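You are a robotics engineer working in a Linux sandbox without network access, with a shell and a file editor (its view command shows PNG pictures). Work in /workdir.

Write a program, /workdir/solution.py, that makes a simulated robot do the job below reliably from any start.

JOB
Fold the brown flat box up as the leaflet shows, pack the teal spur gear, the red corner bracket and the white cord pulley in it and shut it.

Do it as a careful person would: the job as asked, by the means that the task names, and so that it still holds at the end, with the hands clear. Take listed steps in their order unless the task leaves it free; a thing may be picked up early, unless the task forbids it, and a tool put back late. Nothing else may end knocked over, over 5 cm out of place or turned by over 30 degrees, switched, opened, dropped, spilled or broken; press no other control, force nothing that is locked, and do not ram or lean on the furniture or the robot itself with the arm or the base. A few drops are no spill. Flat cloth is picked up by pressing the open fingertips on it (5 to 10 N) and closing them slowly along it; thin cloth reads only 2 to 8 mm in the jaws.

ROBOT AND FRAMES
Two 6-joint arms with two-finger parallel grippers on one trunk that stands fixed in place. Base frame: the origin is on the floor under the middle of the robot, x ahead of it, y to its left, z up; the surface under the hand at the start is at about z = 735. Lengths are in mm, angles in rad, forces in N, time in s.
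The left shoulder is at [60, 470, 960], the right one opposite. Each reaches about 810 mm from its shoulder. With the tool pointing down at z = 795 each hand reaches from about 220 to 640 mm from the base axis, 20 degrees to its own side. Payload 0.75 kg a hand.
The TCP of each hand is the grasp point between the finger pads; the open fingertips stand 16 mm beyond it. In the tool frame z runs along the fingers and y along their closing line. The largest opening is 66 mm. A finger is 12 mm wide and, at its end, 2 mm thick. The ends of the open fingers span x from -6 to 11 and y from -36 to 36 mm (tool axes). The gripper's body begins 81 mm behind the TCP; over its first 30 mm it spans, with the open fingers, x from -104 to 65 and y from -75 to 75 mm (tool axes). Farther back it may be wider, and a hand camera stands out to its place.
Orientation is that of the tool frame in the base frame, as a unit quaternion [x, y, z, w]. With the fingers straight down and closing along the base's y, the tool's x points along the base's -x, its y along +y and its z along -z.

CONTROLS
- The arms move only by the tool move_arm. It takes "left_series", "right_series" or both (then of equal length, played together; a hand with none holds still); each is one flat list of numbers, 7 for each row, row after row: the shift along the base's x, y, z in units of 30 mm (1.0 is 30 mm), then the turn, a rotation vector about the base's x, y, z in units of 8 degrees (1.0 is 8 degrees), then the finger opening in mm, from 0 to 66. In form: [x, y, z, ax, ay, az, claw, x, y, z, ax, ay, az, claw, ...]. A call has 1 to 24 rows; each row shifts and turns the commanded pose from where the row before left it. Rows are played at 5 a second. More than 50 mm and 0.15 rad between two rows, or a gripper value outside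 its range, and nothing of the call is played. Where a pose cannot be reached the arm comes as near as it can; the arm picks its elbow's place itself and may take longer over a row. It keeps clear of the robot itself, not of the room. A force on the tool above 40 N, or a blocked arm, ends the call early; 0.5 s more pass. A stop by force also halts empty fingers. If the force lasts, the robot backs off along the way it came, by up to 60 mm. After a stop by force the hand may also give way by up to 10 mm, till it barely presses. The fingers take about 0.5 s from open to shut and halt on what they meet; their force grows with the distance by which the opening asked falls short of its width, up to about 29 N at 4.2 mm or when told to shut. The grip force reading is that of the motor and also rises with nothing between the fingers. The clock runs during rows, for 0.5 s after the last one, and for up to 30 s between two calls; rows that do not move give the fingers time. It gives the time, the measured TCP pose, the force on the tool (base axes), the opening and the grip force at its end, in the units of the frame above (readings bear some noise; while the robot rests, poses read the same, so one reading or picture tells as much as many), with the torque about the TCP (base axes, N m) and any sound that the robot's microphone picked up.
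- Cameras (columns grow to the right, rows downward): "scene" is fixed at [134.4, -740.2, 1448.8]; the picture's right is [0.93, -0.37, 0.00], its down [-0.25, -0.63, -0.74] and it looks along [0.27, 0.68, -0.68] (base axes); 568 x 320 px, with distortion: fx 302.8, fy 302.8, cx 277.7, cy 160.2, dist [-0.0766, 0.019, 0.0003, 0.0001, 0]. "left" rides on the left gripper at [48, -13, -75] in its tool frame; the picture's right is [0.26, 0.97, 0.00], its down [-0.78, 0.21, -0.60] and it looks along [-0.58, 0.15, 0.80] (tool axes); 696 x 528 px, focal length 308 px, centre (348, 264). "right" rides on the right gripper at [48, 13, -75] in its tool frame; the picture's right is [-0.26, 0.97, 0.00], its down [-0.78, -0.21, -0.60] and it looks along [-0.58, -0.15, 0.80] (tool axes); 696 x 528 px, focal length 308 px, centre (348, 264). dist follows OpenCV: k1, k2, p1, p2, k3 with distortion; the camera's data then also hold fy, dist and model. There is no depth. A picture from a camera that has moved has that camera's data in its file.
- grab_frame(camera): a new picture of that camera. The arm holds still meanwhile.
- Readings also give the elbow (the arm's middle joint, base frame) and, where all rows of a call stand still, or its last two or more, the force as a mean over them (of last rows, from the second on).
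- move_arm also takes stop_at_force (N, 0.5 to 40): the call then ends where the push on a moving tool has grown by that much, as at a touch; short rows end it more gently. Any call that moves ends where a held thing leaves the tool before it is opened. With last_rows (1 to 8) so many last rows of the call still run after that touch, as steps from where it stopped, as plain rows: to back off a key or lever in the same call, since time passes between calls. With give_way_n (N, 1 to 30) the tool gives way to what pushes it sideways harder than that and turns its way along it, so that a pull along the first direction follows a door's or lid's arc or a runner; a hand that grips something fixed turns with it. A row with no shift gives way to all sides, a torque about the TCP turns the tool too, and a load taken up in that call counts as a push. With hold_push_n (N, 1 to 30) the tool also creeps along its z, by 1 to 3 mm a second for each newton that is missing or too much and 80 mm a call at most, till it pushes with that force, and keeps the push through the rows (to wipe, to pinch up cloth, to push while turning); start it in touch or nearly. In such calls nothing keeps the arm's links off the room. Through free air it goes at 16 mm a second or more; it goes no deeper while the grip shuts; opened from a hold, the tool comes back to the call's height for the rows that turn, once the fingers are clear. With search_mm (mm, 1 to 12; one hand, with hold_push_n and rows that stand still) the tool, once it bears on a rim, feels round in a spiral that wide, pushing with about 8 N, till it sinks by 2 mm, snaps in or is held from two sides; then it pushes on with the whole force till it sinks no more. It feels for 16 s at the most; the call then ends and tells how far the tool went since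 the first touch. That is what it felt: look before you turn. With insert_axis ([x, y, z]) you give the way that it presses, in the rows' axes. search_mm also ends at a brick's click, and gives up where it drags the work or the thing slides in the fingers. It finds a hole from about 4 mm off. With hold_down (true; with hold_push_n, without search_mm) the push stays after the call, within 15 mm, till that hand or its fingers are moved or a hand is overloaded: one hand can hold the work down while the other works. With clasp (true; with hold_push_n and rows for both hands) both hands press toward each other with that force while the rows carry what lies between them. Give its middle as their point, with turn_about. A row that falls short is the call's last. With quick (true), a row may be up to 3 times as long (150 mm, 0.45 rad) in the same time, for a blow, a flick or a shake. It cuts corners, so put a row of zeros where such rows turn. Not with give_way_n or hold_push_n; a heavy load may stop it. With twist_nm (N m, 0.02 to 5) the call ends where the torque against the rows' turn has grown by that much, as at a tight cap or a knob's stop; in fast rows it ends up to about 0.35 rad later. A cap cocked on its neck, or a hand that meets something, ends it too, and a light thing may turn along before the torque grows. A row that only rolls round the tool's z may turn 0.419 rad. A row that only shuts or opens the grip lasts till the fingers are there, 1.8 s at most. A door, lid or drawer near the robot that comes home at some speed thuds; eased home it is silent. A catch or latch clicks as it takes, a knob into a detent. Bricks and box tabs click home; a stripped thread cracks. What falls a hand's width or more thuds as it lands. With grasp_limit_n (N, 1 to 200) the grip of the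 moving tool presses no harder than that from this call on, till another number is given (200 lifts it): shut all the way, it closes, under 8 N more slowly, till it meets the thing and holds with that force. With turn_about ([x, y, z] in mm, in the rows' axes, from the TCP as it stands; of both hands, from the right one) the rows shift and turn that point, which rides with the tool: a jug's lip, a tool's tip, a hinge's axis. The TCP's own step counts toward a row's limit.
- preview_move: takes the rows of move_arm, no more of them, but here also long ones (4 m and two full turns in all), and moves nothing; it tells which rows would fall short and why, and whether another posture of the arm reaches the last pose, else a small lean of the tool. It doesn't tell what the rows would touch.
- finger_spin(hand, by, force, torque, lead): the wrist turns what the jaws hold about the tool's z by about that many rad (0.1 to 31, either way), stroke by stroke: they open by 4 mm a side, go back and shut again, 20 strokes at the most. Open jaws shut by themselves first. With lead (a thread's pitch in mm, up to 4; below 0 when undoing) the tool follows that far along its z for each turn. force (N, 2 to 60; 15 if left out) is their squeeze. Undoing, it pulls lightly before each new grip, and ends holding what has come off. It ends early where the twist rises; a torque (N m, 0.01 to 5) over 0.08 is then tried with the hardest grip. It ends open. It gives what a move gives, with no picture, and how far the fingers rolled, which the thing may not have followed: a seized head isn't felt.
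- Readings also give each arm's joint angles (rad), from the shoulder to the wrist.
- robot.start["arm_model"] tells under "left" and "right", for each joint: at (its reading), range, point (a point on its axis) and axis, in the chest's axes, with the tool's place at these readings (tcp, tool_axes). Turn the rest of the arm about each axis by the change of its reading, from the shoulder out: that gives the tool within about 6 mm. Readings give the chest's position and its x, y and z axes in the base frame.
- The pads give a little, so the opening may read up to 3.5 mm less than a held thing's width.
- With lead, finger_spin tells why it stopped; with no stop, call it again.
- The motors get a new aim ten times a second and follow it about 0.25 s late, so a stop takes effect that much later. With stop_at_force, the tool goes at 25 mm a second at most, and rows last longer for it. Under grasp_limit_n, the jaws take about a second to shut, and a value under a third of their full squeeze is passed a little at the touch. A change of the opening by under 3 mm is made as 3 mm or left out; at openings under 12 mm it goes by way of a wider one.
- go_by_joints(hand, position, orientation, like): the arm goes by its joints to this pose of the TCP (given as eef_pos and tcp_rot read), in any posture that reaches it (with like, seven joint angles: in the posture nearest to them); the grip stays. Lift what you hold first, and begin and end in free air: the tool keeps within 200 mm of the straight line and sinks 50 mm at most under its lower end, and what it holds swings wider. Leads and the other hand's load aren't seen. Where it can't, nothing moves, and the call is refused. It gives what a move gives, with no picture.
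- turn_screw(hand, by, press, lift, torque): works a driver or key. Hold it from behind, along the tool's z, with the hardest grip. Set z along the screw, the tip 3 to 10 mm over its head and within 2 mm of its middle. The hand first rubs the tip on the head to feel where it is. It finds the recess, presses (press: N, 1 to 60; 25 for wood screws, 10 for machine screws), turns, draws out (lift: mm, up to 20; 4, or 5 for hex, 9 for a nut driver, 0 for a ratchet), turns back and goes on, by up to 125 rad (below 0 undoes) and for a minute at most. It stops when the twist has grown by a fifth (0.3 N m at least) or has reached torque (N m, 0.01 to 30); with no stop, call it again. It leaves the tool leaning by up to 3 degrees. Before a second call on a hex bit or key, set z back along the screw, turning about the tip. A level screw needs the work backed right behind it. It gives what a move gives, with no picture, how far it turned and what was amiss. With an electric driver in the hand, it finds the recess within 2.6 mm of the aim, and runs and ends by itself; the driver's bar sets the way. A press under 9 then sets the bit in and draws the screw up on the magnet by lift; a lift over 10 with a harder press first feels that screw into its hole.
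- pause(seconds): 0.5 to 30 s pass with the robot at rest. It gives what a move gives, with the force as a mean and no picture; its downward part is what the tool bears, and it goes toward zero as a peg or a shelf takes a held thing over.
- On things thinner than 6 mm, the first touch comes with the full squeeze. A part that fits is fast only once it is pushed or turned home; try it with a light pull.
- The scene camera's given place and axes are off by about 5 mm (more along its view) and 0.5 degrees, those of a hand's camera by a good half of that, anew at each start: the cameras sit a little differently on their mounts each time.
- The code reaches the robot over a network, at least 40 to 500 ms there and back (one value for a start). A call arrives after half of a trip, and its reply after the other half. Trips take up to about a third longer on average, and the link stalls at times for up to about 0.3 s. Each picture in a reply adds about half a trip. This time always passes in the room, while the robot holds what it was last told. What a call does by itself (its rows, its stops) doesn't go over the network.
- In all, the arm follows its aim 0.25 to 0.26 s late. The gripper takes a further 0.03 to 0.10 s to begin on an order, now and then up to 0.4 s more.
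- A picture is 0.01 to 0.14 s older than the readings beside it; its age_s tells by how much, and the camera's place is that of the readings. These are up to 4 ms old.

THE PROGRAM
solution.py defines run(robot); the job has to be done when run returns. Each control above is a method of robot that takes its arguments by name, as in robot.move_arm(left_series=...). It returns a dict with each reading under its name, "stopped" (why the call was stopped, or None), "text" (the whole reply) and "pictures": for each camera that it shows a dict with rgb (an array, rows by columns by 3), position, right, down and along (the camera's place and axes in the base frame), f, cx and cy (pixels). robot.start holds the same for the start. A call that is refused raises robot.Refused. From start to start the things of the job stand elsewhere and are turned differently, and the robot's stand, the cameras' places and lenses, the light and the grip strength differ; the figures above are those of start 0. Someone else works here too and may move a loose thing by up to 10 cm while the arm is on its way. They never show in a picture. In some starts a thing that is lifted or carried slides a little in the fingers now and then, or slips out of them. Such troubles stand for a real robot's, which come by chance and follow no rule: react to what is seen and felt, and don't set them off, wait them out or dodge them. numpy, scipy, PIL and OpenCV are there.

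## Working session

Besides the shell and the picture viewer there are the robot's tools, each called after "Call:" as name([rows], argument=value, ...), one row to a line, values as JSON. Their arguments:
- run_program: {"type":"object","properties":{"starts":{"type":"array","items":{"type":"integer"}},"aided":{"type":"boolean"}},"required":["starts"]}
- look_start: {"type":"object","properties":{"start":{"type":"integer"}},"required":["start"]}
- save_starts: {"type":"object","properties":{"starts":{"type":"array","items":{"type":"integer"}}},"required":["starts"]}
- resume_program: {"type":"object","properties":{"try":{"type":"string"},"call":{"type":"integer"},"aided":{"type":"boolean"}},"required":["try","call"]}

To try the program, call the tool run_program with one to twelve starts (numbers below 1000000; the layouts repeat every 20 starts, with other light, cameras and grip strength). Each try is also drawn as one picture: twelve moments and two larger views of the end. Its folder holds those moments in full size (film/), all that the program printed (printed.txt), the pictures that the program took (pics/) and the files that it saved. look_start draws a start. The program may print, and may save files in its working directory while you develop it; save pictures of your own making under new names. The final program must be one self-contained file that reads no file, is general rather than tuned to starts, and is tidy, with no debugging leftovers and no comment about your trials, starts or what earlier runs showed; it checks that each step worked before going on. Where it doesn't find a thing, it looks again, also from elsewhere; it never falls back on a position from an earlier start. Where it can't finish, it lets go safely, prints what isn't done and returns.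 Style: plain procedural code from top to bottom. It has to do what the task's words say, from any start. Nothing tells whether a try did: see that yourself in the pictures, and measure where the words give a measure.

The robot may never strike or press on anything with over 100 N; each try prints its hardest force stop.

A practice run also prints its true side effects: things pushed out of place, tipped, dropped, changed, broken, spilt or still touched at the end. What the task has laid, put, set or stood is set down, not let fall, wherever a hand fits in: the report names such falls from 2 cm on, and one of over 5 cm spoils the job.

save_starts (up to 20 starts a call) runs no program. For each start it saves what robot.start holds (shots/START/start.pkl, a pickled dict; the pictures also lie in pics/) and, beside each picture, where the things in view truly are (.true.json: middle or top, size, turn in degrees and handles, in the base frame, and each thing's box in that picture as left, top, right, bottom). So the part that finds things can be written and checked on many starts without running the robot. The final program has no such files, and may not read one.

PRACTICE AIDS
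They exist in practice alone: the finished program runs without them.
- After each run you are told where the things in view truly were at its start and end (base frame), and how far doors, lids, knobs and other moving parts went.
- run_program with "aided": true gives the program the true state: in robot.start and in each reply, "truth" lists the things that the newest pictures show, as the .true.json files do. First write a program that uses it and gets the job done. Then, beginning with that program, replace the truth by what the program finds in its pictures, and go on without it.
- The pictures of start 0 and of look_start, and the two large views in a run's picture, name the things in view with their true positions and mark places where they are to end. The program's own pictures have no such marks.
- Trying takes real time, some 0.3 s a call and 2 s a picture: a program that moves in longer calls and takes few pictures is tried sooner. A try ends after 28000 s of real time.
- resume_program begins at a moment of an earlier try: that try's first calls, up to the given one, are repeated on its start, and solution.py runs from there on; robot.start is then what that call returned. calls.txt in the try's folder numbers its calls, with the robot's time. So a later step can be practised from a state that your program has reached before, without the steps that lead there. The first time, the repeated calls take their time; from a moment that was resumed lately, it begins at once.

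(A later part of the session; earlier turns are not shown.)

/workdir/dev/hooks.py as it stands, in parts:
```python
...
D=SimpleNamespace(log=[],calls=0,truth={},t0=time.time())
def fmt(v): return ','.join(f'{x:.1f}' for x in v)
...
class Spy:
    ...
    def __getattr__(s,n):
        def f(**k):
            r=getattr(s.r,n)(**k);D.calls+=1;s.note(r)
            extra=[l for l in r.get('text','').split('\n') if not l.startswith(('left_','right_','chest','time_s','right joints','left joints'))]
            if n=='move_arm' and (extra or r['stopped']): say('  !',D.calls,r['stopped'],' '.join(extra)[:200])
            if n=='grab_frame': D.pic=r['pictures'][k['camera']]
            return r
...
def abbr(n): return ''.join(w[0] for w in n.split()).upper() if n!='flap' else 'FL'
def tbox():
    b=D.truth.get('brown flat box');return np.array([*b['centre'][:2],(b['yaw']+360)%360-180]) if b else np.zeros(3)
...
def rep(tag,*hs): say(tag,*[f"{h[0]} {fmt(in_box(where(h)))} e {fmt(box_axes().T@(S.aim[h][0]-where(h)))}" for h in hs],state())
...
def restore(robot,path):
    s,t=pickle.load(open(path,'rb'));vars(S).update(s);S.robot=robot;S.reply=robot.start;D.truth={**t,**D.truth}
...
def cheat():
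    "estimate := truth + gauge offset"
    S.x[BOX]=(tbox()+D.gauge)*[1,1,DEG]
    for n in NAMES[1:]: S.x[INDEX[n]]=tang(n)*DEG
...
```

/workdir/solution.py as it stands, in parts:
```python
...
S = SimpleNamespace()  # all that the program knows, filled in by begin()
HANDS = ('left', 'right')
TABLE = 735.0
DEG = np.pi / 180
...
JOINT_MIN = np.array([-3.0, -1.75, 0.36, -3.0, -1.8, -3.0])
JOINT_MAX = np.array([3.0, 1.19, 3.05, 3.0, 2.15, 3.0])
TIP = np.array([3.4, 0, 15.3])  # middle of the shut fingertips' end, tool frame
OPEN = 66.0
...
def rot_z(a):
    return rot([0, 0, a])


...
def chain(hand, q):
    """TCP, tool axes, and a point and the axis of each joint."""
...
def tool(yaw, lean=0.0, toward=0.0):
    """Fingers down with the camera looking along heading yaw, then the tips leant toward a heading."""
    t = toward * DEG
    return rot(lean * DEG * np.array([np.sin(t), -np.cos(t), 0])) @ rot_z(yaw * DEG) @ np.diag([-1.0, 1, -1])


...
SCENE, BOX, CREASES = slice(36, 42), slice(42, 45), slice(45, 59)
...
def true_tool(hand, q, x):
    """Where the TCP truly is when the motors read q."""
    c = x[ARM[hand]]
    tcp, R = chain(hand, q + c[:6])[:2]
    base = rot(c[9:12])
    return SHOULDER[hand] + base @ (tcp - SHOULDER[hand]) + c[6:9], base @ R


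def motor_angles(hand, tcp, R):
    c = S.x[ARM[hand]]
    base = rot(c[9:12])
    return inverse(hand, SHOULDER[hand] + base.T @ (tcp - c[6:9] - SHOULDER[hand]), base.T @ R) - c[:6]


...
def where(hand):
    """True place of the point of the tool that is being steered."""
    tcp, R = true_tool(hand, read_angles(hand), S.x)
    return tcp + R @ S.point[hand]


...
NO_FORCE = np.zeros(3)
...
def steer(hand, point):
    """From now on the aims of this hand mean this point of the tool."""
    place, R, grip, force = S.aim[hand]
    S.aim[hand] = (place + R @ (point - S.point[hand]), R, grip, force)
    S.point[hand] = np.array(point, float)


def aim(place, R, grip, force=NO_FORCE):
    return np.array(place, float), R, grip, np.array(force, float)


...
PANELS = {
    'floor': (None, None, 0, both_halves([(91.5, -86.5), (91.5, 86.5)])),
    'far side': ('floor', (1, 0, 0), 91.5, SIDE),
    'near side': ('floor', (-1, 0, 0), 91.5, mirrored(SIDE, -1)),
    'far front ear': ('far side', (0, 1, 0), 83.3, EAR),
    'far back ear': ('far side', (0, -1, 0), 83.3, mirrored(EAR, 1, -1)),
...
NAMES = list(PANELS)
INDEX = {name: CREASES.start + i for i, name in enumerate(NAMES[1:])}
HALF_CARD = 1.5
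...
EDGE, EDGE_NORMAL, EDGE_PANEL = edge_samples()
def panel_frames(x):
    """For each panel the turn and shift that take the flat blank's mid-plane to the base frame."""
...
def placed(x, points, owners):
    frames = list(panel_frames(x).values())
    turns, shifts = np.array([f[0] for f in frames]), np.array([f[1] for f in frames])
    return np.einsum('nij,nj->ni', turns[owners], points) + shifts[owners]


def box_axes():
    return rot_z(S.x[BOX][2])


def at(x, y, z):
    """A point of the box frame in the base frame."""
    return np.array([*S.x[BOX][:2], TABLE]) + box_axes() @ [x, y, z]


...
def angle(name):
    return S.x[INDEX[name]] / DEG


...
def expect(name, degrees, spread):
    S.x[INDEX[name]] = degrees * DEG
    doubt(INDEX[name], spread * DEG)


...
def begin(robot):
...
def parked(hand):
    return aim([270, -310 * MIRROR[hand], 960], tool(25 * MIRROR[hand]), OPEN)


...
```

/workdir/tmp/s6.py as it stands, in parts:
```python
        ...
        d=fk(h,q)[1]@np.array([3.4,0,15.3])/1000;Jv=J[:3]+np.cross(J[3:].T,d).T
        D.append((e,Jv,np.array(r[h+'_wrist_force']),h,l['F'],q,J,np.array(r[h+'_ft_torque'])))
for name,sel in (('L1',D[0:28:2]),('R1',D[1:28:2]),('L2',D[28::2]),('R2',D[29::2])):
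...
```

Call:
run_program(starts=[32,9,11], aided=true)

```text
start 32: the program ran to its end; ended at 155 s after 71 calls; force stops 1, the hardest at 40 N; side effects: none; picture: runs/023_start32/film.png
truly, at the start (base frame, mm): brown flat box middle [406.0, -68.0, 736.0], turned 167.0 degrees; teal spur gear middle [505.0, 209.0, 743.0], turned -57.0 degrees; brown flat box inside top [405.0, -69.0, 738.0], turned 167.0 degrees; red corner bracket middle [608.0, 279.0, 743.0], turned 165.0 degrees; white cord pulley middle [377.0, 234.0, 743.0], turned 77.0 degrees; brown flat box right side middle [291.0, -41.0, 736.0], turned to 0.0 degrees (shut 90.0, open 0.0); brown flat box right front ear middle [316.0, 68.0, 736.0], turned to -0.0 degrees (shut 90.0, open 0.0); brown flat box front wall middle [431.0, 43.0, 736.0], turned to -0.0 degrees (shut 90.0, open 0.0); brown flat box wall top middle [438.0, 72.0, 736.0], turned to -0.0 degrees (shut 90.0, open 0.0); brown flat box right back ear middle [265.0, -151.0, 736.0], turned to 0.0 degrees (shut 90.0, open 0.0); brown flat box back wall middle [380.0, -178.0, 736.0], turned to -0.0 degrees (shut 90.0, open 0.0); brown flat box inner wall middle [444.0, 100.0, 736.0], turned to -0.0 degrees (shut 90.0, open 0.0); brown flat box left side middle [521.0, -94.0, 736.0], turned to 0.0 degrees (shut 90.0, open 0.0); brown flat box left front ear middle [546.0, 15.0, 736.0], turned to -0.0 degrees (shut 90.0, open 0.0); brown flat box left back ear middle [496.0, -204.0, 736.0], turned to 0.0 degrees (shut 90.0, open 0.0); brown flat box right lid wing middle [250.0, -263.0, 736.0], turned to 0.0 degrees (shut 90.0, open 0.0)
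truly, at the end (base frame, mm): brown flat box middle [404.0, -60.0, 737.0], turned 167.0 degrees; teal spur gear middle [505.0, 209.0, 743.0], turned -57.0 degrees; brown flat box inside top [404.0, -62.0, 738.0], turned 167.0 degrees; white cord pulley middle [377.0, 234.0, 743.0], turned 77.0 degrees; brown flat box right lid wing middle [248.0, -254.0, 737.0], turned to 0.0 degrees (shut 90.0, open 0.0); brown flat box lid flap middle [330.0, -377.0, 737.0], turned to 0.0 degrees (shut 90.0, open 0.0); brown flat box lid middle [354.0, -276.0, 736.0], turned to -0.0 degrees (shut 90.0, open 0.0); brown flat box right back ear middle [264.0, -143.0, 737.0], turned to 0.0 degrees (shut 90.0, open 0.0); brown flat box back wall middle [378.0, -171.0, 737.0], turned to 0.0 degrees (shut 90.0, open 0.0); brown flat box left lid wing middle [458.0, -304.0, 737.0], turned to 0.0 degrees (shut 90.0, open 0.0); brown flat box right front ear middle [315.0, 76.0, 737.0], turned to 0.0 degrees (shut 90.0, open 0.0); brown flat box left back ear middle [493.0, -197.0, 737.0], turned to 0.0 degrees (shut 90.0, open 0.0); brown flat box inner wall middle [444.0, 108.0, 737.0], turned to -0.0 degrees (shut 90.0, open 0.0); brown flat box right side middle [289.0, -33.0, 737.0], turned to 0.0 degrees (shut 90.0, open 0.0); brown flat box wall top middle [437.0, 79.0, 737.0], turned to 0.0 degrees (shut 90.0, open 0.0); brown flat box front wall middle [430.0, 50.0, 737.0], turned to 0.0 degrees (shut 90.0, open 0.0)
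truly, parts that move: brown flat box right side turns from 90 (shut) to 0 (open) degrees: 0 at the start, 0 to 0 on the way, 0 at the end; brown flat box right front ear turns from 90 (shut) to 0 (open) degrees: -0 at the start, -0 to -0 on the way, 0 at the end; brown flat box front wall turns from 90 (shut) to 0 (open) degrees: -0 at the start, -0 to -0 on the way, 0 at the end; brown flat box wall top turns from 90 (shut) to 0 (open) degrees: -0 at the start, -0 to -0 on the way, 0 at the end; brown flat box right back ear turns from 90 (shut) to 0 (open) degrees: 0 at the start, 0 to 0 on the way, 0 at the end; brown flat box back wall turns from 90 (shut) to 0 (open) degrees: -0 at the start, -0 to -0 on the way, 0 at the end; brown flat box inner wall turns from 90 (shut) to 0 (open) degrees: -0 at the start, -0 to -0 on the way, -0 at the end; brown flat box left side turns from 90 (shut) to 0 (open) degrees: 0 at the start, 0 to 6.1 on the way, 0 at the end

start 9: the program ran to its end; ended at 155 s after 81 calls; force stops 0; side effects: none; picture: runs/023_start9/film.png
truly, at the start (base frame, mm): brown flat box middle [346.0, -61.0, 736.0], turned 175.0 degrees; teal spur gear middle [264.0, 234.0, 743.0], turned -113.0 degrees; brown flat box inside top [346.0, -63.0, 738.0], turned 175.0 degrees; red corner bracket middle [381.0, 215.0, 743.0], turned 30.0 degrees; white cord pulley middle [456.0, 172.0, 743.0], turned 156.0 degrees; brown flat box front wall middle [357.0, 51.0, 736.0], turned to -0.0 degrees (shut 90.0, open 0.0); brown flat box right side middle [229.0, -50.0, 736.0], turned to 0.0 degrees (shut 90.0, open 0.0); brown flat box back wall middle [336.0, -174.0, 736.0], turned to -0.0 degrees (shut 90.0, open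 0.0); brown flat box left side middle [464.0, -72.0, 736.0], turned to 0.0 degrees (shut 90.0, open 0.0); brown flat box wall top middle [359.0, 81.0, 736.0], turned to -0.0 degrees (shut 90.0, open 0.0); brown flat box right front ear middle [239.0, 62.0, 736.0], turned to -0.0 degrees (shut 90.0, open 0.0); brown flat box left front ear middle [474.0, 40.0, 736.0], turned to -0.0 degrees (shut 90.0, open 0.0); brown flat box right back ear middle [218.0, -162.0, 736.0], turned to 0.0 degrees (shut 90.0, open 0.0); brown flat box left back ear middle [453.0, -184.0, 736.0], turned to 0.0 degrees (shut 90.0, open 0.0); brown flat box inner wall middle [362.0, 110.0, 736.0], turned to -0.0 degrees (shut 90.0, open 0.0); brown flat box lid middle [326.0, -282.0, 736.0], turned to 0.0 degrees (shut 90.0, open 0.0)
truly, at the end (base frame, mm): brown flat box middle [348.0, -65.0, 737.0], turned 175.0 degrees; teal spur gear middle [264.0, 234.0, 743.0], turned -113.0 degrees; brown flat box inside top [347.0, -67.0, 738.0], turned 175.0 degrees; white cord pulley middle [456.0, 172.0, 743.0], turned 156.0 degrees; brown flat box right lid wing middle [221.0, -279.0, 737.0], turned to 0.0 degrees (shut 90.0, open 0.0); brown flat box lid middle [328.0, -286.0, 736.0], turned to 0.0 degrees (shut 90.0, open 0.0); brown flat box lid flap middle [319.0, -389.0, 736.0], turned to 0.0 degrees (shut 90.0, open 0.0); brown flat box back wall middle [338.0, -178.0, 736.0], turned to -0.0 degrees (shut 90.0, open 0.0); brown flat box right back ear middle [220.0, -167.0, 737.0], turned to 0.2 degrees (shut 90.0, open 0.0); brown flat box left lid wing middle [435.0, -298.0, 737.0], turned to 0.0 degrees (shut 90.0, open 0.0); brown flat box left back ear middle [433.0, -186.0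, 763.0], turned to -1.0 degrees (shut 90.0, open 0.0); brown flat box inner wall middle [363.0, 107.0, 737.0], turned to -0.0 degrees (shut 90.0, open 0.0); brown flat box wall top middle [360.0, 78.0, 737.0], turned to -0.0 degrees (shut 90.0, open 0.0); brown flat box right front ear middle [240.0, 57.0, 737.0], turned to 0.1 degrees (shut 90.0, open 0.0); brown flat box right side middle [230.0, -55.0, 737.0], turned to 0.0 degrees (shut 90.0, open 0.0); brown flat box left side middle [442.0, -73.0, 763.0], turned to 82.8 degrees (shut 90.0, open 0.0)
truly, parts that move: brown flat box front wall turns from 90 (shut) to 0 (open) degrees: -0 at the start, -0 to 0.1 on the way, 0.1 at the end; brown flat box right side turns from 90 (shut) to 0 (open) degrees: 0 at the start, 0 to 0 on the way, 0 at the end; brown flat box back wall turns from 90 (shut) to 0 (open) degrees: -0 at the start, -0 to 0.3 on the way, -0 at the end; brown flat box left side turns from 90 (shut) to 0 (open) degrees: 0 at the start, 0 to 139.5 on the way, 82.8 at the end; brown flat box wall top turns from 90 (shut) to 0 (open) degrees: -0 at the start, -0 to -0 on the way, -0 at the end; brown flat box right front ear turns from 90 (shut) to 0 (open) degrees: -0 at the start, -0 to 0.1 on the way, 0.1 at the end; brown flat box left front ear turns from 90 (shut) to 0 (open) degrees: -0 at the start, -6.9 to -0 on the way, -1.1 at the end; brown flat box right back ear turns from 90 (shut) to 0 (open) degrees: 0 at the start, 0 to 0.2 on the way, 0.2 at the end

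start 11: the program ran to its end; ended at 158 s after 72 calls; force stops 1, the hardest at 40 N; side effects: none; picture: runs/023_start11/film.png
truly, at the start (base frame, mm): brown flat box middle [416.0, -62.0, 736.0], turned 148.0 degrees; teal spur gear middle [484.0, 189.0, 743.0], turned -175.0 degrees; brown flat box inside top [415.0, -64.0, 738.0], turned 148.0 degrees; red corner bracket middle [310.0, 229.0, 743.0], turned 118.0 degrees; white cord pulley middle [400.0, 186.0, 743.0], turned 27.0 degrees; brown flat box right front ear middle [375.0, 96.0, 736.0], turned to -0.0 degrees (shut 90.0, open 0.0); brown flat box inner wall middle [507.0, 84.0, 736.0], turned to -0.0 degrees (shut 90.0, open 0.0); brown flat box right back ear middle [256.0, -95.0, 736.0], turned to 0.0 degrees (shut 90.0, open 0.0); brown flat box wall top middle [492.0, 59.0, 736.0], turned to -0.0 degrees (shut 90.0, open 0.0); brown flat box front wall middle [476.0, 34.0, 736.0], turned to -0.0 degrees (shut 90.0, open 0.0); brown flat box right side middle [316.0, 0.0, 736.0], turned to 0.0 degrees (shut 90.0, open 0.0); brown flat box back wall middle [356.0, -158.0, 736.0], turned to -0.0 degrees (shut 90.0, open 0.0); brown flat box right lid wing middle [206.0, -196.0, 736.0], turned to 0.0 degrees (shut 90.0, open 0.0); brown flat box lid middle [299.0, -250.0, 736.0], turned to -0.0 degrees (shut 90.0, open 0.0); brown flat box left back ear middle [456.0, -220.0, 736.0], turned to 0.0 degrees (shut 90.0, open 0.0); brown flat box left side middle [516.0, -125.0, 736.0], turned to -0.0 degrees (shut 90.0, open 0.0)
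truly, at the end (base frame, mm): brown flat box middle [414.0, -56.0, 737.0], turned 148.0 degrees; teal spur gear middle [484.0, 189.0, 743.0], turned -175.0 degrees; brown flat box inside top [413.0, -57.0, 738.0], turned 148.0 degrees; red corner bracket middle [310.0, 229.0, 743.0], turned 118.0 degrees; white cord pulley middle [400.0, 186.0, 743.0], turned 27.0 degrees; brown flat box lid flap middle [241.0, -331.0, 737.0], turned to 0.0 degrees (shut 90.0, open 0.0); brown flat box lid middle [296.0, -243.0, 736.0], turned to -0.0 degrees (shut 90.0, open 0.0); brown flat box left lid wing middle [386.0, -303.0, 737.0], turned to 0.0 degrees (shut 90.0, open 0.0); brown flat box right lid wing middle [203.0, -189.0, 737.0], turned to 0.0 degrees (shut 90.0, open 0.0); brown flat box back wall middle [354.0, -152.0, 737.0], turned to 0.0 degrees (shut 90.0, open 0.0); brown flat box left back ear middle [454.0, -214.0, 737.0], turned to 0.0 degrees (shut 90.0, open 0.0); brown flat box right back ear middle [254.0, -88.0, 737.0], turned to 0.0 degrees (shut 90.0, open 0.0); brown flat box right front ear middle [374.0, 102.0, 737.0], turned to 0.0 degrees (shut 90.0, open 0.0); brown flat box left side middle [514.0, -119.0, 737.0], turned to 0.0 degrees (shut 90.0, open 0.0); brown flat box right side middle [314.0, 7.0, 737.0], turned to 0.0 degrees (shut 90.0, open 0.0); brown flat box inner wall middle [506.0, 90.0, 737.0], turned to 0.0 degrees (shut 90.0, open 0.0)
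truly, parts that move: brown flat box right front ear turns from 90 (shut) to 0 (open) degrees: -0 at the start, -0 to -0 on the way, 0 at the end; brown flat box inner wall turns from 90 (shut) to 0 (open) degrees: -0 at the start, -0 to -0 on the way, 0 at the end; brown flat box right back ear turns from 90 (shut) to 0 (open) degrees: 0 at the start, 0 to 0 on the way, 0 at the end; brown flat box wall top turns from 90 (shut) to 0 (open) degrees: -0 at the start, -0 to -0 on the way, 0 at the end; brown flat box front wall turns from 90 (shut) to 0 (open) degrees: -0 at the start, -0 to -0 on the way, 0 at the end; brown flat box right side turns from 90 (shut) to 0 (open) degrees: 0 at the start, 0 to 0 on the way, 0 at the end; brown flat box back wall turns from 90 (shut) to 0 (open) degrees: -0 at the start, -0 to -0 on the way, 0 at the end; brown flat box right lid wing turns from 90 (shut) to 0 (open) degrees: 0 at the start, 0 to 0 on the way, 0 at the end
```

```bash
cd /workdir; for d in $(ls -d runs/* | tail -3); do echo $d; cat $d/dbg.txt; done
```

```text
runs/023_start11
3974.8 E[415.0,-55.0,-30.0 ] T[416,-62,-32 ]
True right -1.2,0.1,0.2,5.1,-0.6,3.9 0.4,-0.7,2.1 0.2,-0.2,-0.1 3.8,0.5,2.0 0.1,0.1,0.2 E[415.4,-55.6,-31.8 ]
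True left 0.1,0.3,0.2,-1.1,0.1,-1.2 -1.0,3.0,-0.5 0.0,-0.3,-0.0 -3.2,1.9,0.9 -0.6,0.0,0.1 E[415.7,-56.9,-31.8 ]
== checkpoint cal call 45
land r 146.0,-62.4,2.0 e -1.5,0.4,-1.5 T[416,-62,-32 ]
12 r 145.0,-62.8,10.5 e -1.5,0.8,1.0 T[416,-63,-32 FS9]
  ! 55 stopped in row 1 (left hand): the force on the tool passed its limit at 40 N (the readings are from after the stop); the commanded pose is now the measured one stops so far: 1, the hardest at 40 N stopped in row 1 (left hand): the force on the tool passed its limit at 40 N (the readings are from after the stop); the commanded pose is now the measured one
  ! 56 None stops so far: 1, the hardest at 40 N
held r 98.2,-46.3,21.0 e 44.0,-15.7,-4.1 T[416,-58,-32 ]
  ! 58 None stops so far: 1, the hardest at 40 N
lifted r 107.7,-42.9,28.5 e -5.5,-3.3,-7.5 T[415,-57,-32 ]
  ! 59 None stops so far: 1, the hardest at 40 N
  ! 60 None stops so far: 1, the hardest at 40 N
pushed r 80.8,-52.2,35.1 e 6.0,-9.8,-7.1 T[415,-57,-32 ]
  ! 61 None stops so far: 1, the hardest at 40 N
  ! 62 None stops so far: 1, the hardest at 40 N
  ! 63 None stops so far: 1, the hardest at 40 N
  ! 64 None stops so far: 1, the hardest at 40 N
pinched r 101.2,-54.2,40.2 e -9.7,-7.8,-10.2 T[414,-56,-32 ]
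  ! 65 None stops so far: 1, the hardest at 40 N
over r 78.1,-53.9,27.5 e -8.4,-8.1,-7.6 T[414,-56,-32 ]
2.0,13.0,6.0
  ! 68 None stops so far: 1, the hardest at 40 N
  ! 69 None stops so far: 1, the hardest at 40 N
  ! 70 None stops so far: 1, the hardest at 40 N
bent r 100.2,-56.0,82.4 e -8.7,-6.0,-7.4 T[414,-56,-32 ]
  ! 71 None stops so far: 1, the hardest at 40 N
== checkpoint far call 72
real 119 calls 72
runs/023_start32
3996.4 E[410.0,-70.0,-12.0 ] T[406,-68,-13 ]
True right 0.3,-0.3,-0.7,-0.4,-0.1,1.8 -0.1,2.7,0.4 0.1,0.6,0.0 -3.5,1.5,3.4 -0.2,0.2,0.1 E[406.6,-64.7,-12.7 ]
True left -0.3,0.3,-0.3,0.9,-0.8,-4.1 -3.2,2.7,-0.1 -0.0,-0.1,0.0 4.3,-0.1,-4.1 -0.1,0.2,0.2 E[407.6,-66.1,-12.8 ]
== checkpoint cal call 45
land r 145.1,-62.4,2.0 e -0.6,0.4,-1.5 T[406,-68,-13 ]
  ! 54 stopped in row 1 (left hand): the force on the tool passed its limit at 40 N (the readings are from after the stop); the commanded pose is now the measured one stops so far: 1, the hardest at 40 N stopped in row 1 (left hand): the force on the tool passed its limit at 40 N (the readings are from after the stop); the commanded pose is now the measured one
12 r 142.2,-62.7,10.5 e 0.0,0.0,0.0 T[405,-68,-13 ]
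  ! 55 None stops so far: 1, the hardest at 40 N
held r 114.3,-37.5,20.8 e 28.6,-24.5,-6.5 T[406,-62,-13 ]
  ! 57 None stops so far: 1, the hardest at 40 N
lifted r 124.0,-34.3,28.6 e -5.6,-3.2,-7.9 T[406,-61,-13 ]
  ! 58 None stops so far: 1, the hardest at 40 N
  ! 59 None stops so far: 1, the hardest at 40 N
pushed r 82.1,-53.8,32.3 e 4.8,-8.2,-4.3 T[405,-61,-13 ]
  ! 60 None stops so far: 1, the hardest at 40 N
  ! 61 None stops so far: 1, the hardest at 40 N
  ! 62 None stops so far: 1, the hardest at 40 N
  ! 63 None stops so far: 1, the hardest at 40 N
pinched r 99.3,-58.5,36.7 e -7.8,-3.5,-6.7 T[404,-60,-13 ]
  ! 64 None stops so far: 1, the hardest at 40 N
over r 75.2,-60.7,24.6 e -5.6,-1.3,-4.8 T[404,-60,-13 ]
-2.0,10.0,5.0
  ! 67 None stops so far: 1, the hardest at 40 N
  ! 68 None stops so far: 1, the hardest at 40 N
  ! 69 None stops so far: 1, the hardest at 40 N
bent r 97.6,-57.7,82.0 e -6.1,-4.3,-7.0 T[404,-60,-13 ]
  ! 70 None stops so far: 1, the hardest at 40 N
== checkpoint far call 71
real 116 calls 71
runs/023_start9
3486.8 E[350.0,-60.0,-6.0 ] T[346,-61,-5 ]
True right -0.3,-0.3,0.1,1.0,-1.1,4.4 0.3,-0.9,1.5 0.1,0.2,-0.0 1.9,0.9,0.4 0.1,-0.1,0.0 E[349.3,-61.7,-5.3 ]
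True left -0.2,-0.4,-0.1,0.9,-0.8,-0.3 0.3,0.9,0.0 -0.1,0.6,0.0 -0.6,0.2,0.3 0.1,-0.2,-0.2 E[349.1,-61.8,-5.3 ]
== checkpoint cal call 45
land r 145.4,-60.8,2.9 e -0.9,-1.2,-2.4 T[346,-63,-5 ]
12 r 144.1,-61.8,11.9 e -0.5,-0.2,-0.3 T[346,-63,-6 FS10]
24 r 140.7,-62.8,22.5 e -0.4,0.8,-0.3 T[346,-63,-6 FS22]
36 r 134.7,-63.1,34.2 e 0.2,1.1,-2.3 T[346,-63,-6 FS36]
48 r 128.3,-63.5,41.5 e -0.6,1.5,-1.3 T[345,-64,-6 FS46]
held r 126.8,-63.9,42.6 e 0.9,1.9,-2.4 T[345,-64,-6 FS48]
lifted r 130.3,-63.8,44.5 e 0.5,-0.1,-1.9 T[345,-64,-6 FS25]
pushed r 90.4,-62.1,33.7 e -3.6,0.1,-5.7 T[345,-64,-6 FS81]
pinched r 93.1,-61.6,33.7 e -1.6,-0.4,-3.7 T[346,-64,-6 FS88]
over r 70.2,-61.3,23.3 e -0.6,-0.7,-3.5 T[347,-64,-6 FS140 FFE-7 FBE-7]
4.0,22.0,-2.0
bent r 92.4,-63.2,75.1 e -0.9,1.2,-0.1 T[348,-65,-5 FS83]
== checkpoint far call 81
real 144 calls 81
```

```bash
cd /workdir
ls runs/023_start9/pics | tail -8; ls runs/023_start9/film; python3 -c "
import cv2,glob
f=sorted(glob.glob('runs/023_start9/pics/*scene.png'))[-2]
im=cv2.imread(f)[40:260,100:400];im=cv2.resize(im,None,fx=4,fy=4,interpolation=cv2.INTER_CUBIC)
import numpy as np
cv2.imwrite('tmp/s.png',(255*(im/255.)**0.6).astype('uint8'))"
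```

```text
052_left.json
052_left.png
055_scene.json
055_scene.png
095_scene.json
095_scene.png
101_scene.json
101_scene.png
00_0s.png
01_11s.png
02_30s.png
03_43s.png
04_55s.png
05_69s.png
06_82s.png
07_94s.png
08_112s.png
09_128s.png
10_155s.png
11_155s.png
```

View /workdir/tmp/s.png

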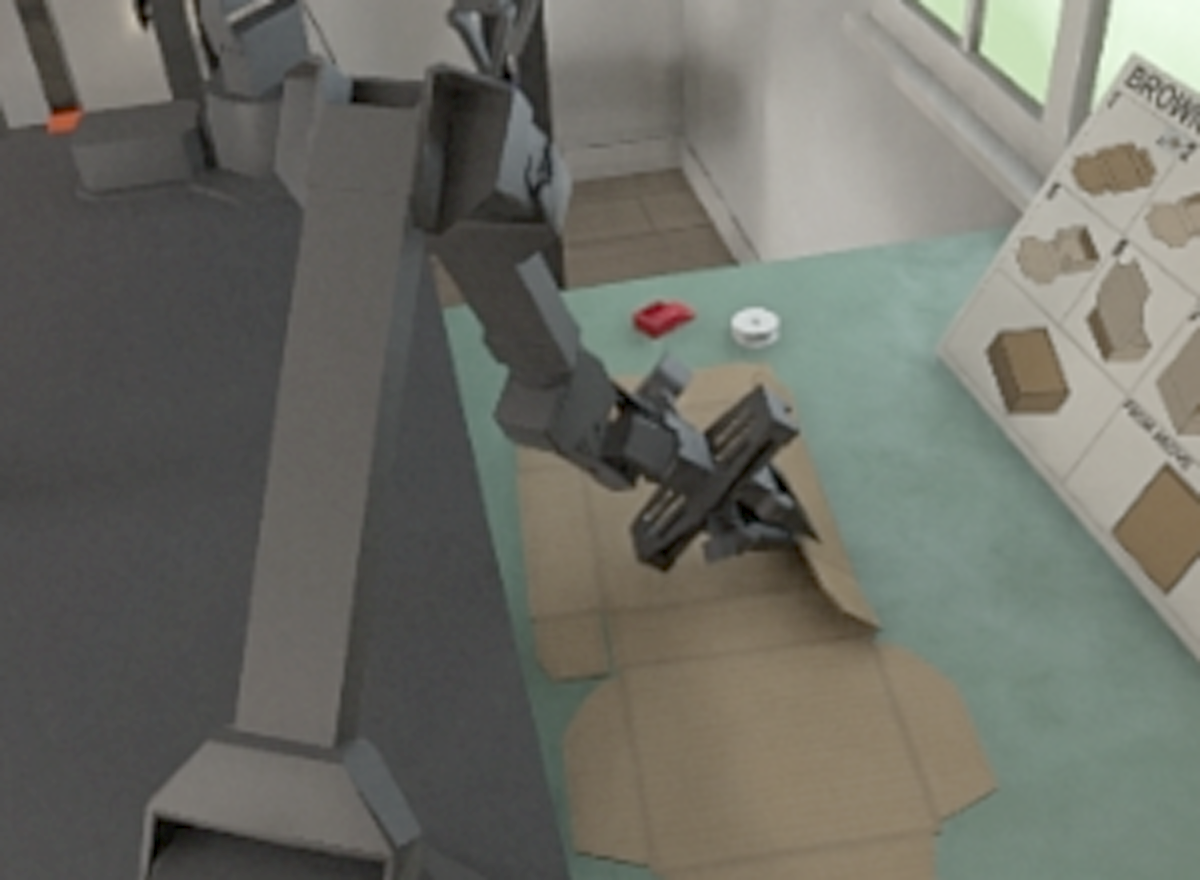

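```bash
cd /workdir
cat > dev/dry.py <<'E'
# clearance checks (used in real runs and in dry runs)
BODY={'rail':((-22,22),(-75,75),(-111,-81)),'motor':((-28,28),(-30,30),(-228,-111)),'d405':((-106,-22),(-23,23),(-135,-81)),'cam':((22,68),(-35,35),(-111,-70))}
def gboxes(grip):
    B=dict(BODY)
    for s in (1,-1):
        for i,(d0,d1) in enumerate(((0,24),(24,48),(48,72),(72,96))):
            d=(d0+d1)/2;ys=sorted((s*grip/2,s*(grip/2+2+.43*d)))
            B[f'f{i}{s}']=((max(-24,-1.9-.4*d),8.7+.2*d),tuple(ys),(15.3-d1,15.3-d0))
    return B
_gc={}
def gpoints(grip):
    g=round(grip/4)*4
    if g not in _gc:
        P=[];N=[];B=gboxes(g)
        for n,b in B.items():
            ax=[np.linspace(lo,hi,int((hi-lo)/14)+2) for lo,hi in b]
            p=np.stack(np.meshgrid(*ax,indexing='ij'),-1).reshape(-1,3);a=np.array(b)
            p=p[((p==a[:,0])|(p==a[:,1])).sum(1)>=2];P.append(p);N+=[n]*len(p)
        _gc[g]=(np.vstack(P),np.array(N),np.array(list(B.values())),list(B))
    return _gc[g]
def boxdist(p,B):
    d=np.maximum(B[None,:,:,0]-p[:,None],p[:,None]-B[None,:,:,1]);return np.linalg.norm(np.maximum(d,0),axis=2)+np.minimum(d.max(2),0)
CL={}
def note(k,v,info=''):
    if k not in CL or v<CL[k][0]: CL[k]=(v,info)
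def clearance(st):
    W={}
    for h,(q,grip) in st.items():
        tcp,R=true_tool(h,q,S.x);P,N,B,BN=gpoints(grip);pts=chain(h,q)[2]
        arm=pts[2]+np.linspace(0,1,12)[:,None]*(pts[3]-pts[2]);W[h]=(tcp,R,P@R.T+tcp,N,B,BN,arm)
        note(h[0]+'bend',(q[2]-.196)*100);note(h[0]+'q4',q[4]*100);note(h[0]+'lim',min((q-JOINT_MIN)[[0,1,3,5]].min(),(JOINT_MAX-q).min())*100)
        w=W[h][2];body=np.array([n[0]!='f' for n in N])
        d=boxdist(w,np.array([[[-500,176],[-600,600],[0,833]]]))[:,0];note('plate',d.min(),h[0]+N[d.argmin()])
        z=w[body,2]-TABLE;note('table',z.min(),h[0]+N[body][z.argmin()])
        E=(placed(S.x,EDGE,EDGE_PANEL)-tcp)@R;d=boxdist(E,B[:4]);i,j=np.unravel_index(d.argmin(),d.shape);note('card',d[i,j],h[0]+BN[j]+'/'+abbr(NAMES[EDGE_PANEL[i]]))
    for a,b in (('left','right'),('right','left')):
        d=boxdist((W[a][2]-W[b][0])@W[b][1],W[b][4]);i,j=np.unravel_index(d.argmin(),d.shape);note('hands',d[i,j],f'{a[0]}{W[a][3][i]}/{W[b][5][j]}')
        d=boxdist((W[a][6]-W[b][0])@W[b][1],W[b][4])-35;note('hands',d.min(),a[0]+'arm')
def clear_report(tag):
    lim=dict(lbend=75,rbend=75,lq4=45,rq4=45,llim=15,rlim=15,plate=25,table=20,card=15,hands=40)
    say('CL',tag,*[f'{k}={v:.0f}{"("+i+")" if i else ""}' for k,(v,i) in CL.items() if v<lim[k]]);CL.clear()
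D.rows={h:[] for h in HANDS};D.cur={}
_row_for=row_for
def row_for(hand,target):
    r=_row_for(hand,target);D.rows[hand].append((S.angles[hand].copy(),target[2]));return r
_move=move
def move(*a,**k):
    for h in HANDS: D.cur[h]=(S.angles[h].copy(),S.aim[h][2]);D.rows[h]=[]
    r=_move(*a,**k)
    if D.check:
        for i in range(max(len(v) for v in D.rows.values())): clearance({h:(D.rows[h][i] if D.rows[h] else D.cur[h]) for h in HANDS})
    return r
D.check=False
class Fake:
    Refused=Exception
    def __init__(s): s.t=0;s.start=s.reading({'left':np.array([.469,.155,1.665,0,1.342,.466]),'right':np.array([.469,.155,1.665,0,1.342,.466])})
    def reading(s,q):
        r={'stopped':None,'time_s':s.t,'text':''}
        for h in HANDS:
            tcp,R=chain(h,q[h])[:2];r[h+'_eef_pos']=tcp;r[h+'_tcp_rot']=Rotation.from_matrix(R).as_quat();r[h+'_opening']=S.aim[h][2] if hasattr(S,'aim') else 66
            r[h+'_wrist_force']=r[h+'_ft_torque']=np.zeros(3)
        return r
    def move_arm(s,**k): s.t+=.8+len(next(iter(k.values())))/35;return s.reading(S.angles)
    def pause(s,seconds): s.t+=seconds;return s.reading(S.angles)
def dry(box):
    global say,snap,fit,rep,learn_lag,checkpoint
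    say=lambda *a:print(*[fmt(x) if isinstance(x,np.ndarray) else x for x in a]);snap=fit=rep=learn_lag=checkpoint=lambda *a,**k:None
    begin(Fake());S.x[BOX]=np.array(box)*[1,1,DEG];move(left=parked('left'),right=parked('right'));D.check=True
E
cat > mk.sh <<'E'
#!/bin/bash
# usage: mk.sh experiment.py [out] -> solution.py with hooks
cd /workdir; cat src/[a-y]_*.py dev/hooks.py dev/dry.py $1 > ${2:-solution.py}; python3 -m py_compile ${2:-solution.py}
E
cat > dry.sh <<'E'
#!/bin/bash
cd /workdir; ./mk.sh $1 tmp/dryrun.py && shift && python3 tmp/dryrun.py "$@"
E
chmod +x dry.sh
python3 - <<'E'
s=open('/workdir/dev/hooks.py').read()
s=s.replace("""('left_','right_','chest','time_s','right joints','left joints')""","""('left_','right_','chest','time_s','right joints','left joints','stops so far')""")
s=s.replace("""e {fmt(box_axes().T@(S.aim[h][0]-where(h)))}\"""","""e {fmt(box_axes().T@(S.aim[h][0]-where(h)))} F{np.linalg.norm(S.reply[h+'_wrist_force']):.0f}\"""")
open('/workdir/dev/hooks.py','w').write(s)
E
cat > src/e_fold.py <<'E'
# ---------------------------------------------------------------- hands on the card

YIELD = 190.0  # N mm at which a full-length crease gives
ELASTIC = 19.0  # degrees of bend at which it does
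UP = np.array([0.0, 0, 1])
PRESS = 22.0  # N with which one hand holds the card down while the other works


def overfold(rest):
    """How far a crease has to be held folded to spring back to this angle."""
    return min(180.0, (rest + 5.5) / 0.63)


def box_tool(yaw, lean=0.0, toward=0.0):
    return box_axes() @ tool(yaw, lean, toward)


def go_to(hand, target, height=130):
    """Travel to an aim through free air, no lower than this height over the table on the way."""
    steer(hand, TIP)
    place, R, grip, _ = S.aim[hand]
    z = max(TABLE + height, min(place[2], target[0][2]))
    path = [aim([*place[:2], max(z, place[2])], R, grip), aim([*target[0][:2], max(z, target[0][2])], *target[1:3])]
    return move(free=True, **{hand: path + [target]})


def withdraw(hand):
    move(**{hand: aim(*S.aim[hand][:3])})
    go_to(hand, parked(hand))


def hold(hand, x, y, R, force=PRESS):
    """Press the card on the table with the shut fingertips."""
    low = 3 + 5.3 * abs(R[2, 0]) + 2 * abs(R[2, 1])
    go_to(hand, aim(at(x, y, low + 12), R, 0))
    move(step=4, **{hand: [aim(at(x, y, low), R, 0), aim(at(x, y, low), R, 0, -force * UP)]})


def work(hand, holder, path, **options):
    """Lead a hand along a path while the holder, pressing on the card, takes up part of its push."""
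    place, R, grip, force = S.aim[holder]
    against = [aim(place, R, grip, [*(-0.45 * p[3][:2]), force[2]]) for p in path]
    return move(**{hand: path, holder: against}, **options)


def swing(name, side):
    """For a panel whose parent lies flat: a point of its crease, its level direction, its length."""
    _, out, distance, outline = PANELS[name]
    across_box = side * np.array([abs(out[1]), abs(out[0]), 0])
    return at(*(distance * np.array(out) + across_box + HALF_CARD * UP)), box_axes() @ out


def swung(out, degrees):
    """Directions along a panel and across it, the way it folds."""
    c, s = np.cos(degrees * DEG), np.sin(degrees * DEG)
    return out * c + UP * s, UP * c - out * s


def by_finger(place, R, out, grip, force=NO_FORCE):
    """An aim for the inner edge of the fingertip that lies toward out."""
    return aim(place - R[:, 1] * np.sign(R[:, 1] @ out) * grip / 2, R, grip, force)


def raise_edge(hand, holder, crease, out, length, R, push, top):
    """Tip a flat panel up by the friction of one open finger that pushes on its edge."""
    rim = crease + length * out - UP
    go_to(hand, by_finger(rim + 6 * out + 12 * UP, R, out, OPEN))
    move(step=3, **{hand: [by_finger(rim + 4.5 * out, R, out, OPEN, -f * UP) for f in (0, 3)]})
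    first = min(5, push)
    work(hand, holder, [by_finger(rim, R, out, OPEN, -first * out - f * UP) for f in (3, 0)], step=2)
    rep('land', hand, holder)
    for angles in np.array_split(np.linspace(0, top, 17)[1:], 8):
        path = []
        for a in angles:
            along, across = swung(out, a)
            force = across * YIELD / length * min(1, a / ELASTIC) - along * min(push, first + 0.7 * a)
            path.append(by_finger(crease + length * along - across, R, out, OPEN, force))
        work(hand, holder, path, step=4, wait=2)
        rep(round(a), hand, holder)
        if (path[-1][0] - where(hand)) @ along > 9:
            break
    S.reply = S.robot.pause(seconds=2)
    work(hand, holder, [aim(where(hand) + 5 * out, R, OPEN)])
    return a


def pushing(crease, out, length, R, degrees, share=1.0):
    """An aim whose outer finger leans a panel over to this angle."""
    along, across = swung(out, degrees)
    corner = crease + length * along - HALF_CARD * across
    place = corner - 10 * (along if degrees > 90 else UP)
    place[2] = max(place[2], TABLE + 4)
    lever = length - 10 * (degrees > 90)
    return by_finger(place, R, out, np.interp(degrees, (40, 90), (OPEN, 26)), share * across * YIELD / lever)


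def fold_flat(name, hand, holder, side, length, yaw, rest):
    crease, out = swing(name, side)
    toward = np.arctan2(-out[1], -out[0]) / DEG - S.x[BOX][2] / DEG
    raise_edge(hand, holder, crease, out, length, box_tool(yaw, 5, toward), 12, 48)
    rep('lifted', hand)
    clear_report('lift ' + name)
    R, over = box_tool(yaw), overfold(rest)
    rim = crease + (length + 6) * out
    work(hand, holder, [by_finger(rim + z * UP, R, out, OPEN) for z in (35, 8)], step=10)
    work(hand, holder, [pushing(crease, out, length, R, a, np.clip((a - 22) / ELASTIC, 0, 1))
                        for a in np.linspace(20, over - 8, 16)], step=8)
    target = pushing(crease, out, length, R, over)
    across, share = swung(out, over)[1], 1.0
    for _ in range(7):
        work(hand, holder, [pushing(crease, out, length, R, over, share)], wait=3)
        rep(('over', round(share, 2)), hand)
        share += np.clip((target[0] - where(hand)) @ across * 0.06, -0.3, 0.3)
    expect(name, over, 0)
    work(hand, holder, [pushing(crease, out, length, R, a, np.clip((a - rest) / ELASTIC, 0, 1) * 0.5)
                        for a in np.linspace(over, rest - 15, 9)], step=10)
    expect(name, rest, 4)
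    rep('folded', hand)
    clear_report('push ' + name)


def riding(name, degrees, point, R):
    """Place and axes of something that rides with a panel, given on the flat blank."""
    x = S.x.copy()
    x[INDEX[name]] = degrees * DEG
    turn, shift = panel_frames(x)[name]
    return turn @ [*point, 0] + shift, turn @ R


def astride(pointing, face):
    """Tool axes on the flat blank: the fingers point along a heading and close across the card."""
    z, y = rot_z(pointing * DEG)[:, 0], face * UP
    return np.array([np.cross(y, z), y, z]).T


E
cat > dev/d1.py <<'E'
import itertools
clear_report=lambda t:None
res=[]
for m,hand,holder,name in ((1,'right','left','far side'),(-1,'left','right','near side')):
  res=[]
  for x,y,yaw,lean,toward in itertools.product((-35,-55),(-45,),(-180,-135,-90,-45,0),(30,38),(-90,-65)):
    dry((395,-65,-10));D.check=False
    hold(holder,x*m,y*m,box_tool(yaw*m,lean,toward*m))
    crease,out=swing(name,-65*m);R=box_tool(90*m);CL.clear()
    for a in (0,60,90,120,150):
        p=pushing(crease,out,53,R,a);clearance({hand:(motor_angles(hand,p[0]-R@TIP,R),p[2]),holder:(S.angles[holder],0)})
    res.append((round(CL['hands'][0]),CL['hands'][1],x,y,yaw,lean,toward,{k:round(v[0]) for k,v in CL.items() if k in(holder[0]+'bend',holder[0]+'q4',holder[0]+'lim','table','plate',hand[0]+'bend')}))
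  for r in sorted(res,key=lambda r:-r[0])[:12]: print(*r)
E
time ./dry.sh dev/d1.py
```

```text
29 lrail/d405 -55 -45 -90 38 -65 {'rbend': 92, 'plate': 59, 'table': 29, 'lbend': 116, 'lq4': 28, 'llim': 30}
19 lcam/f31 -55 -45 -180 38 -65 {'rbend': 92, 'plate': 25, 'table': 33, 'lbend': 118, 'lq4': 26, 'llim': 26}
17 lrail/f31 -55 -45 -90 30 -65 {'rbend': 92, 'plate': 64, 'table': 43, 'lbend': 101, 'lq4': 50, 'llim': 26}
14 rrail/rail -35 -45 -180 38 -65 {'rbend': 92, 'plate': 44, 'table': 33, 'lbend': 111, 'lq4': 31, 'llim': 26}
10 rrail/d405 -35 -45 -90 38 -65 {'rbend': 92, 'plate': 79, 'table': 29, 'lbend': 108, 'lq4': 33, 'llim': 26}
7 lrail/rail -55 -45 -135 38 -65 {'rbend': 92, 'plate': 36, 'table': 34, 'lbend': 117, 'lq4': 27, 'llim': 30}
5 lcam/f31 -55 -45 -180 30 -65 {'rbend': 92, 'plate': 30, 'table': 49, 'lbend': 104, 'lq4': 48, 'llim': 26}
3 lcam/f31 -35 -45 -180 30 -65 {'rbend': 92, 'plate': 50, 'table': 49, 'lbend': 96, 'lq4': 53, 'llim': 22}
3 rrail/d405 -35 -45 -90 30 -65 {'rbend': 92, 'plate': 83, 'table': 43, 'lbend': 93, 'lq4': 55, 'llim': 22}
3 lrail/rail -55 -45 -180 30 -90 {'rbend': 92, 'plate': 54, 'table': 50, 'lbend': 89, 'lq4': 72, 'llim': 19}
3 lrail/rail -55 -45 -180 38 -90 {'rbend': 92, 'plate': 56, 'table': 34, 'lbend': 101, 'lq4': 62, 'llim': 6}
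-1 ld405/rail -55 -45 -90 30 -90 {'rbend': 92, 'plate': 88, 'table': 47, 'lbend': 86, 'lq4': 74, 'llim': 18}
3 rrail/rail -55 -45 0 30 -90 {'lbend': 80, 'plate': 42, 'table': 50, 'rbend': 115, 'rq4': 58, 'rlim': 32}
3 rrail/rail -55 -45 0 38 -90 {'lbend': 80, 'plate': 42, 'table': 34, 'rbend': 126, 'rq4': 50, 'rlim': 33}
-1 rd405/rail -55 -45 -90 30 -90 {'lbend': 80, 'plate': 42, 'table': 47, 'rbend': 115, 'rq4': 58, 'rlim': 32}
-1 rd405/rail -55 -45 -90 38 -90 {'lbend': 80, 'plate': 42, 'table': 34, 'rbend': 126, 'rq4': 50, 'rlim': 34}
-2 rrail/rail -55 -45 -45 38 -90 {'lbend': 80, 'plate': 42, 'table': 30, 'rbend': 125, 'rq4': 51, 'rlim': 34}
-5 rrail/rail -35 -45 0 38 -90 {'lbend': 80, 'plate': 42, 'table': 34, 'rbend': 133, 'rq4': 46, 'rlim': 36}
-8 lrail/rail -55 -45 0 38 -65 {'lbend': 80, 'plate': 42, 'table': 35, 'rbend': 139, 'rq4': 15, 'rlim': 40}
-9 rrail/f31 -55 -45 -45 38 -65 {'lbend': 80, 'plate': 42, 'table': 29, 'rbend': 138, 'rq4': 15, 'rlim': 40}
-10 rrail/d405 -35 -45 -45 38 -90 {'lbend': 80, 'plate': 42, 'table': 30, 'rbend': 132, 'rq4': 47, 'rlim': 37}
-10 lf31/rail -55 -45 -180 38 -65 {'lbend': 80, 'plate': 42, 'table': 33, 'rbend': 140, 'rq4': 13, 'rlim': 8}
-12 lf31/rail -55 -45 -45 30 -65 {'lbend': 80, 'plate': 42, 'table': 43, 'rbend': 126, 'rq4': 36, 'rlim': 37}
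-13 rrail/rail -35 -45 -45 30 -90 {'lbend': 80, 'plate': 42, 'table': 44, 'rbend': 122, 'rq4': 54, 'rlim': 35}
real	0m3.886s
user	0m3.933s
sys	0m0.058s
```

```bash
cd /workdir; cat > dev/d1.py <<'E'
import itertools
clear_report=lambda t:None
for m,hand,holder,name in ((1,'right','left','far side'),(-1,'left','right','near side')):
  res=[]
  for x,y,yaw,lean,toward,py in itertools.product((-45,),(-30,),(-180,-135,-112,-90,-68,-45,0),(28,35),(-110,-90,-70,-50),(90,-90)):
    dry((392,-75,-10));D.check=False;o=90-90*m
    hold(holder,x*m,y*m,box_tool(yaw+o,lean,toward+o))
    crease,out=swing(name,-78*m);R=box_tool(py+o);CL.clear()
    for a in (0,60,90,120,150):
        p=pushing(crease,out,53,R,a);clearance({hand:(motor_angles(hand,p[0]-R@TIP,R),p[2]),holder:(S.angles[holder],0)})
    crease,out=swing(name,-48*m);R=box_tool(py+o,5,180+o)
    for a in (0,48):
        p=by_finger(crease+53*swung(out,a)[0],R,out,66);clearance({hand:(motor_angles(hand,p[0]-R@TIP,R),p[2]),holder:(S.angles[holder],0)})
    c={k:round(v[0]) for k,v in CL.items() if k in(holder[0]+'bend',holder[0]+'q4',holder[0]+'lim','table','plate',hand[0]+'bend',hand[0]+'lim')}
    if c[holder[0]+'q4']>42 and c['llim']>10 and c['rlim']>10: res.append((round(CL['hands'][0]),CL['hands'][1],x,y,yaw,lean,toward,py,c))
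  for r in sorted(res,key=lambda r:-r[0])[:8]: print(*r)
E
time ./dry.sh dev/d1.py
```

```text
23 lcam/f31 -45 -30 -180 28 -50 90 {'rbend': 79, 'rlim': 19, 'plate': 26, 'table': 49, 'lbend': 100, 'lq4': 52, 'llim': 25}
23 rd405/rail -45 -30 -90 28 -50 90 {'rbend': 79, 'rlim': 19, 'plate': 60, 'table': 47, 'lbend': 97, 'lq4': 54, 'llim': 24}
18 rcam/cam -45 -30 -180 28 -50 -90 {'rbend': 83, 'rlim': 21, 'plate': 26, 'table': 49, 'lbend': 100, 'lq4': 52, 'llim': 25}
14 lrail/cam -45 -30 -112 28 -50 -90 {'rbend': 83, 'rlim': 21, 'plate': 63, 'table': 52, 'lbend': 98, 'lq4': 54, 'llim': 24}
13 lrail/rail -45 -30 -112 28 -50 90 {'rbend': 79, 'rlim': 19, 'plate': 63, 'table': 52, 'lbend': 98, 'lq4': 54, 'llim': 24}
12 lrail/rail -45 -30 -180 28 -70 90 {'rbend': 79, 'rlim': 19, 'plate': 46, 'table': 53, 'lbend': 97, 'lq4': 58, 'llim': 24}
12 rcam/cam -45 -30 -180 35 -90 -90 {'rbend': 83, 'rlim': 21, 'plate': 65, 'table': 40, 'lbend': 95, 'lq4': 67, 'llim': 17}
12 rcam/d405 -45 -30 0 35 -90 -90 {'rbend': 83, 'rlim': 21, 'plate': 106, 'table': 40, 'lbend': 92, 'lq4': 69, 'llim': 19}
35 rcam/f31 -45 -30 -180 35 -50 90 {'lbend': 83, 'llim': 25, 'plate': 28, 'table': 34, 'rbend': 90, 'rq4': 109, 'rlim': 18}
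31 rrail/d405 -45 -30 -90 35 -50 90 {'lbend': 83, 'llim': 25, 'plate': 28, 'table': 35, 'rbend': 91, 'rq4': 109, 'rlim': 19}
26 lcam/cam -45 -30 -180 35 -50 -90 {'lbend': 87, 'llim': 27, 'plate': 29, 'table': 34, 'rbend': 90, 'rq4': 109, 'rlim': 18}
26 rrail/cam -45 -30 -112 35 -50 -90 {'lbend': 87, 'llim': 27, 'plate': 29, 'table': 40, 'rbend': 90, 'rq4': 109, 'rlim': 18}
24 rrail/rail -45 -30 -112 35 -50 90 {'lbend': 83, 'llim': 25, 'plate': 28, 'table': 40, 'rbend': 90, 'rq4': 109, 'rlim': 18}
23 rcam/f31 -45 -30 -180 28 -50 90 {'lbend': 83, 'llim': 25, 'plate': 28, 'table': 49, 'rbend': 89, 'rq4': 107, 'rlim': 20}
23 rrail/rail -45 -30 -135 35 -50 -90 {'lbend': 87, 'llim': 27, 'plate': 29, 'table': 40, 'rbend': 90, 'rq4': 109, 'rlim': 18}
23 ld405/rail -45 -30 -90 28 -50 90 {'lbend': 83, 'llim': 25, 'plate': 28, 'table': 47, 'rbend': 89, 'rq4': 107, 'rlim': 21}
real	0m11.426s
user	0m11.573s
sys	0m0.047s
```

```bash
cd /workdir; cat > dev/x4.py <<'E'
def main(robot):
    restore(robot,'/workdir/runs/020_start12/cp_cal.pkl');cheat();D.verbose=False
    for grip,F,d,turn,Y in ((0,8,(-30,30),0,-80),(66,8,(30,-30),0,-80),(66,16,(-30,30),0,-80),(66,4,(30,-30),0,-80),(66,10,(0,0),20,-80),(66,10,(0,0),-20,-113)):
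        cheat();R=box_tool(90);p=at(0,Y,3)
        go_to('right',aim(p+12*UP,R,grip),40)
        move(step=4,right=[aim(p,R,grip),aim(p,R,grip,-F*UP)]);b0=tbox();p0=where('right')
        move(step=6,wait=1,right=aim(p+[*d,0],rot_z(turn*DEG)@R,grip,-F*UP))
        say(grip,F,d,turn,'hand',where('right')-p0,'box',tbox()-b0)
        move(right=aim(*S.aim['right'][:3]));move(right=aim(where('right')+30*UP,R,grip))
E
./mk.sh dev/x4.py
```

```text
(no output)
```

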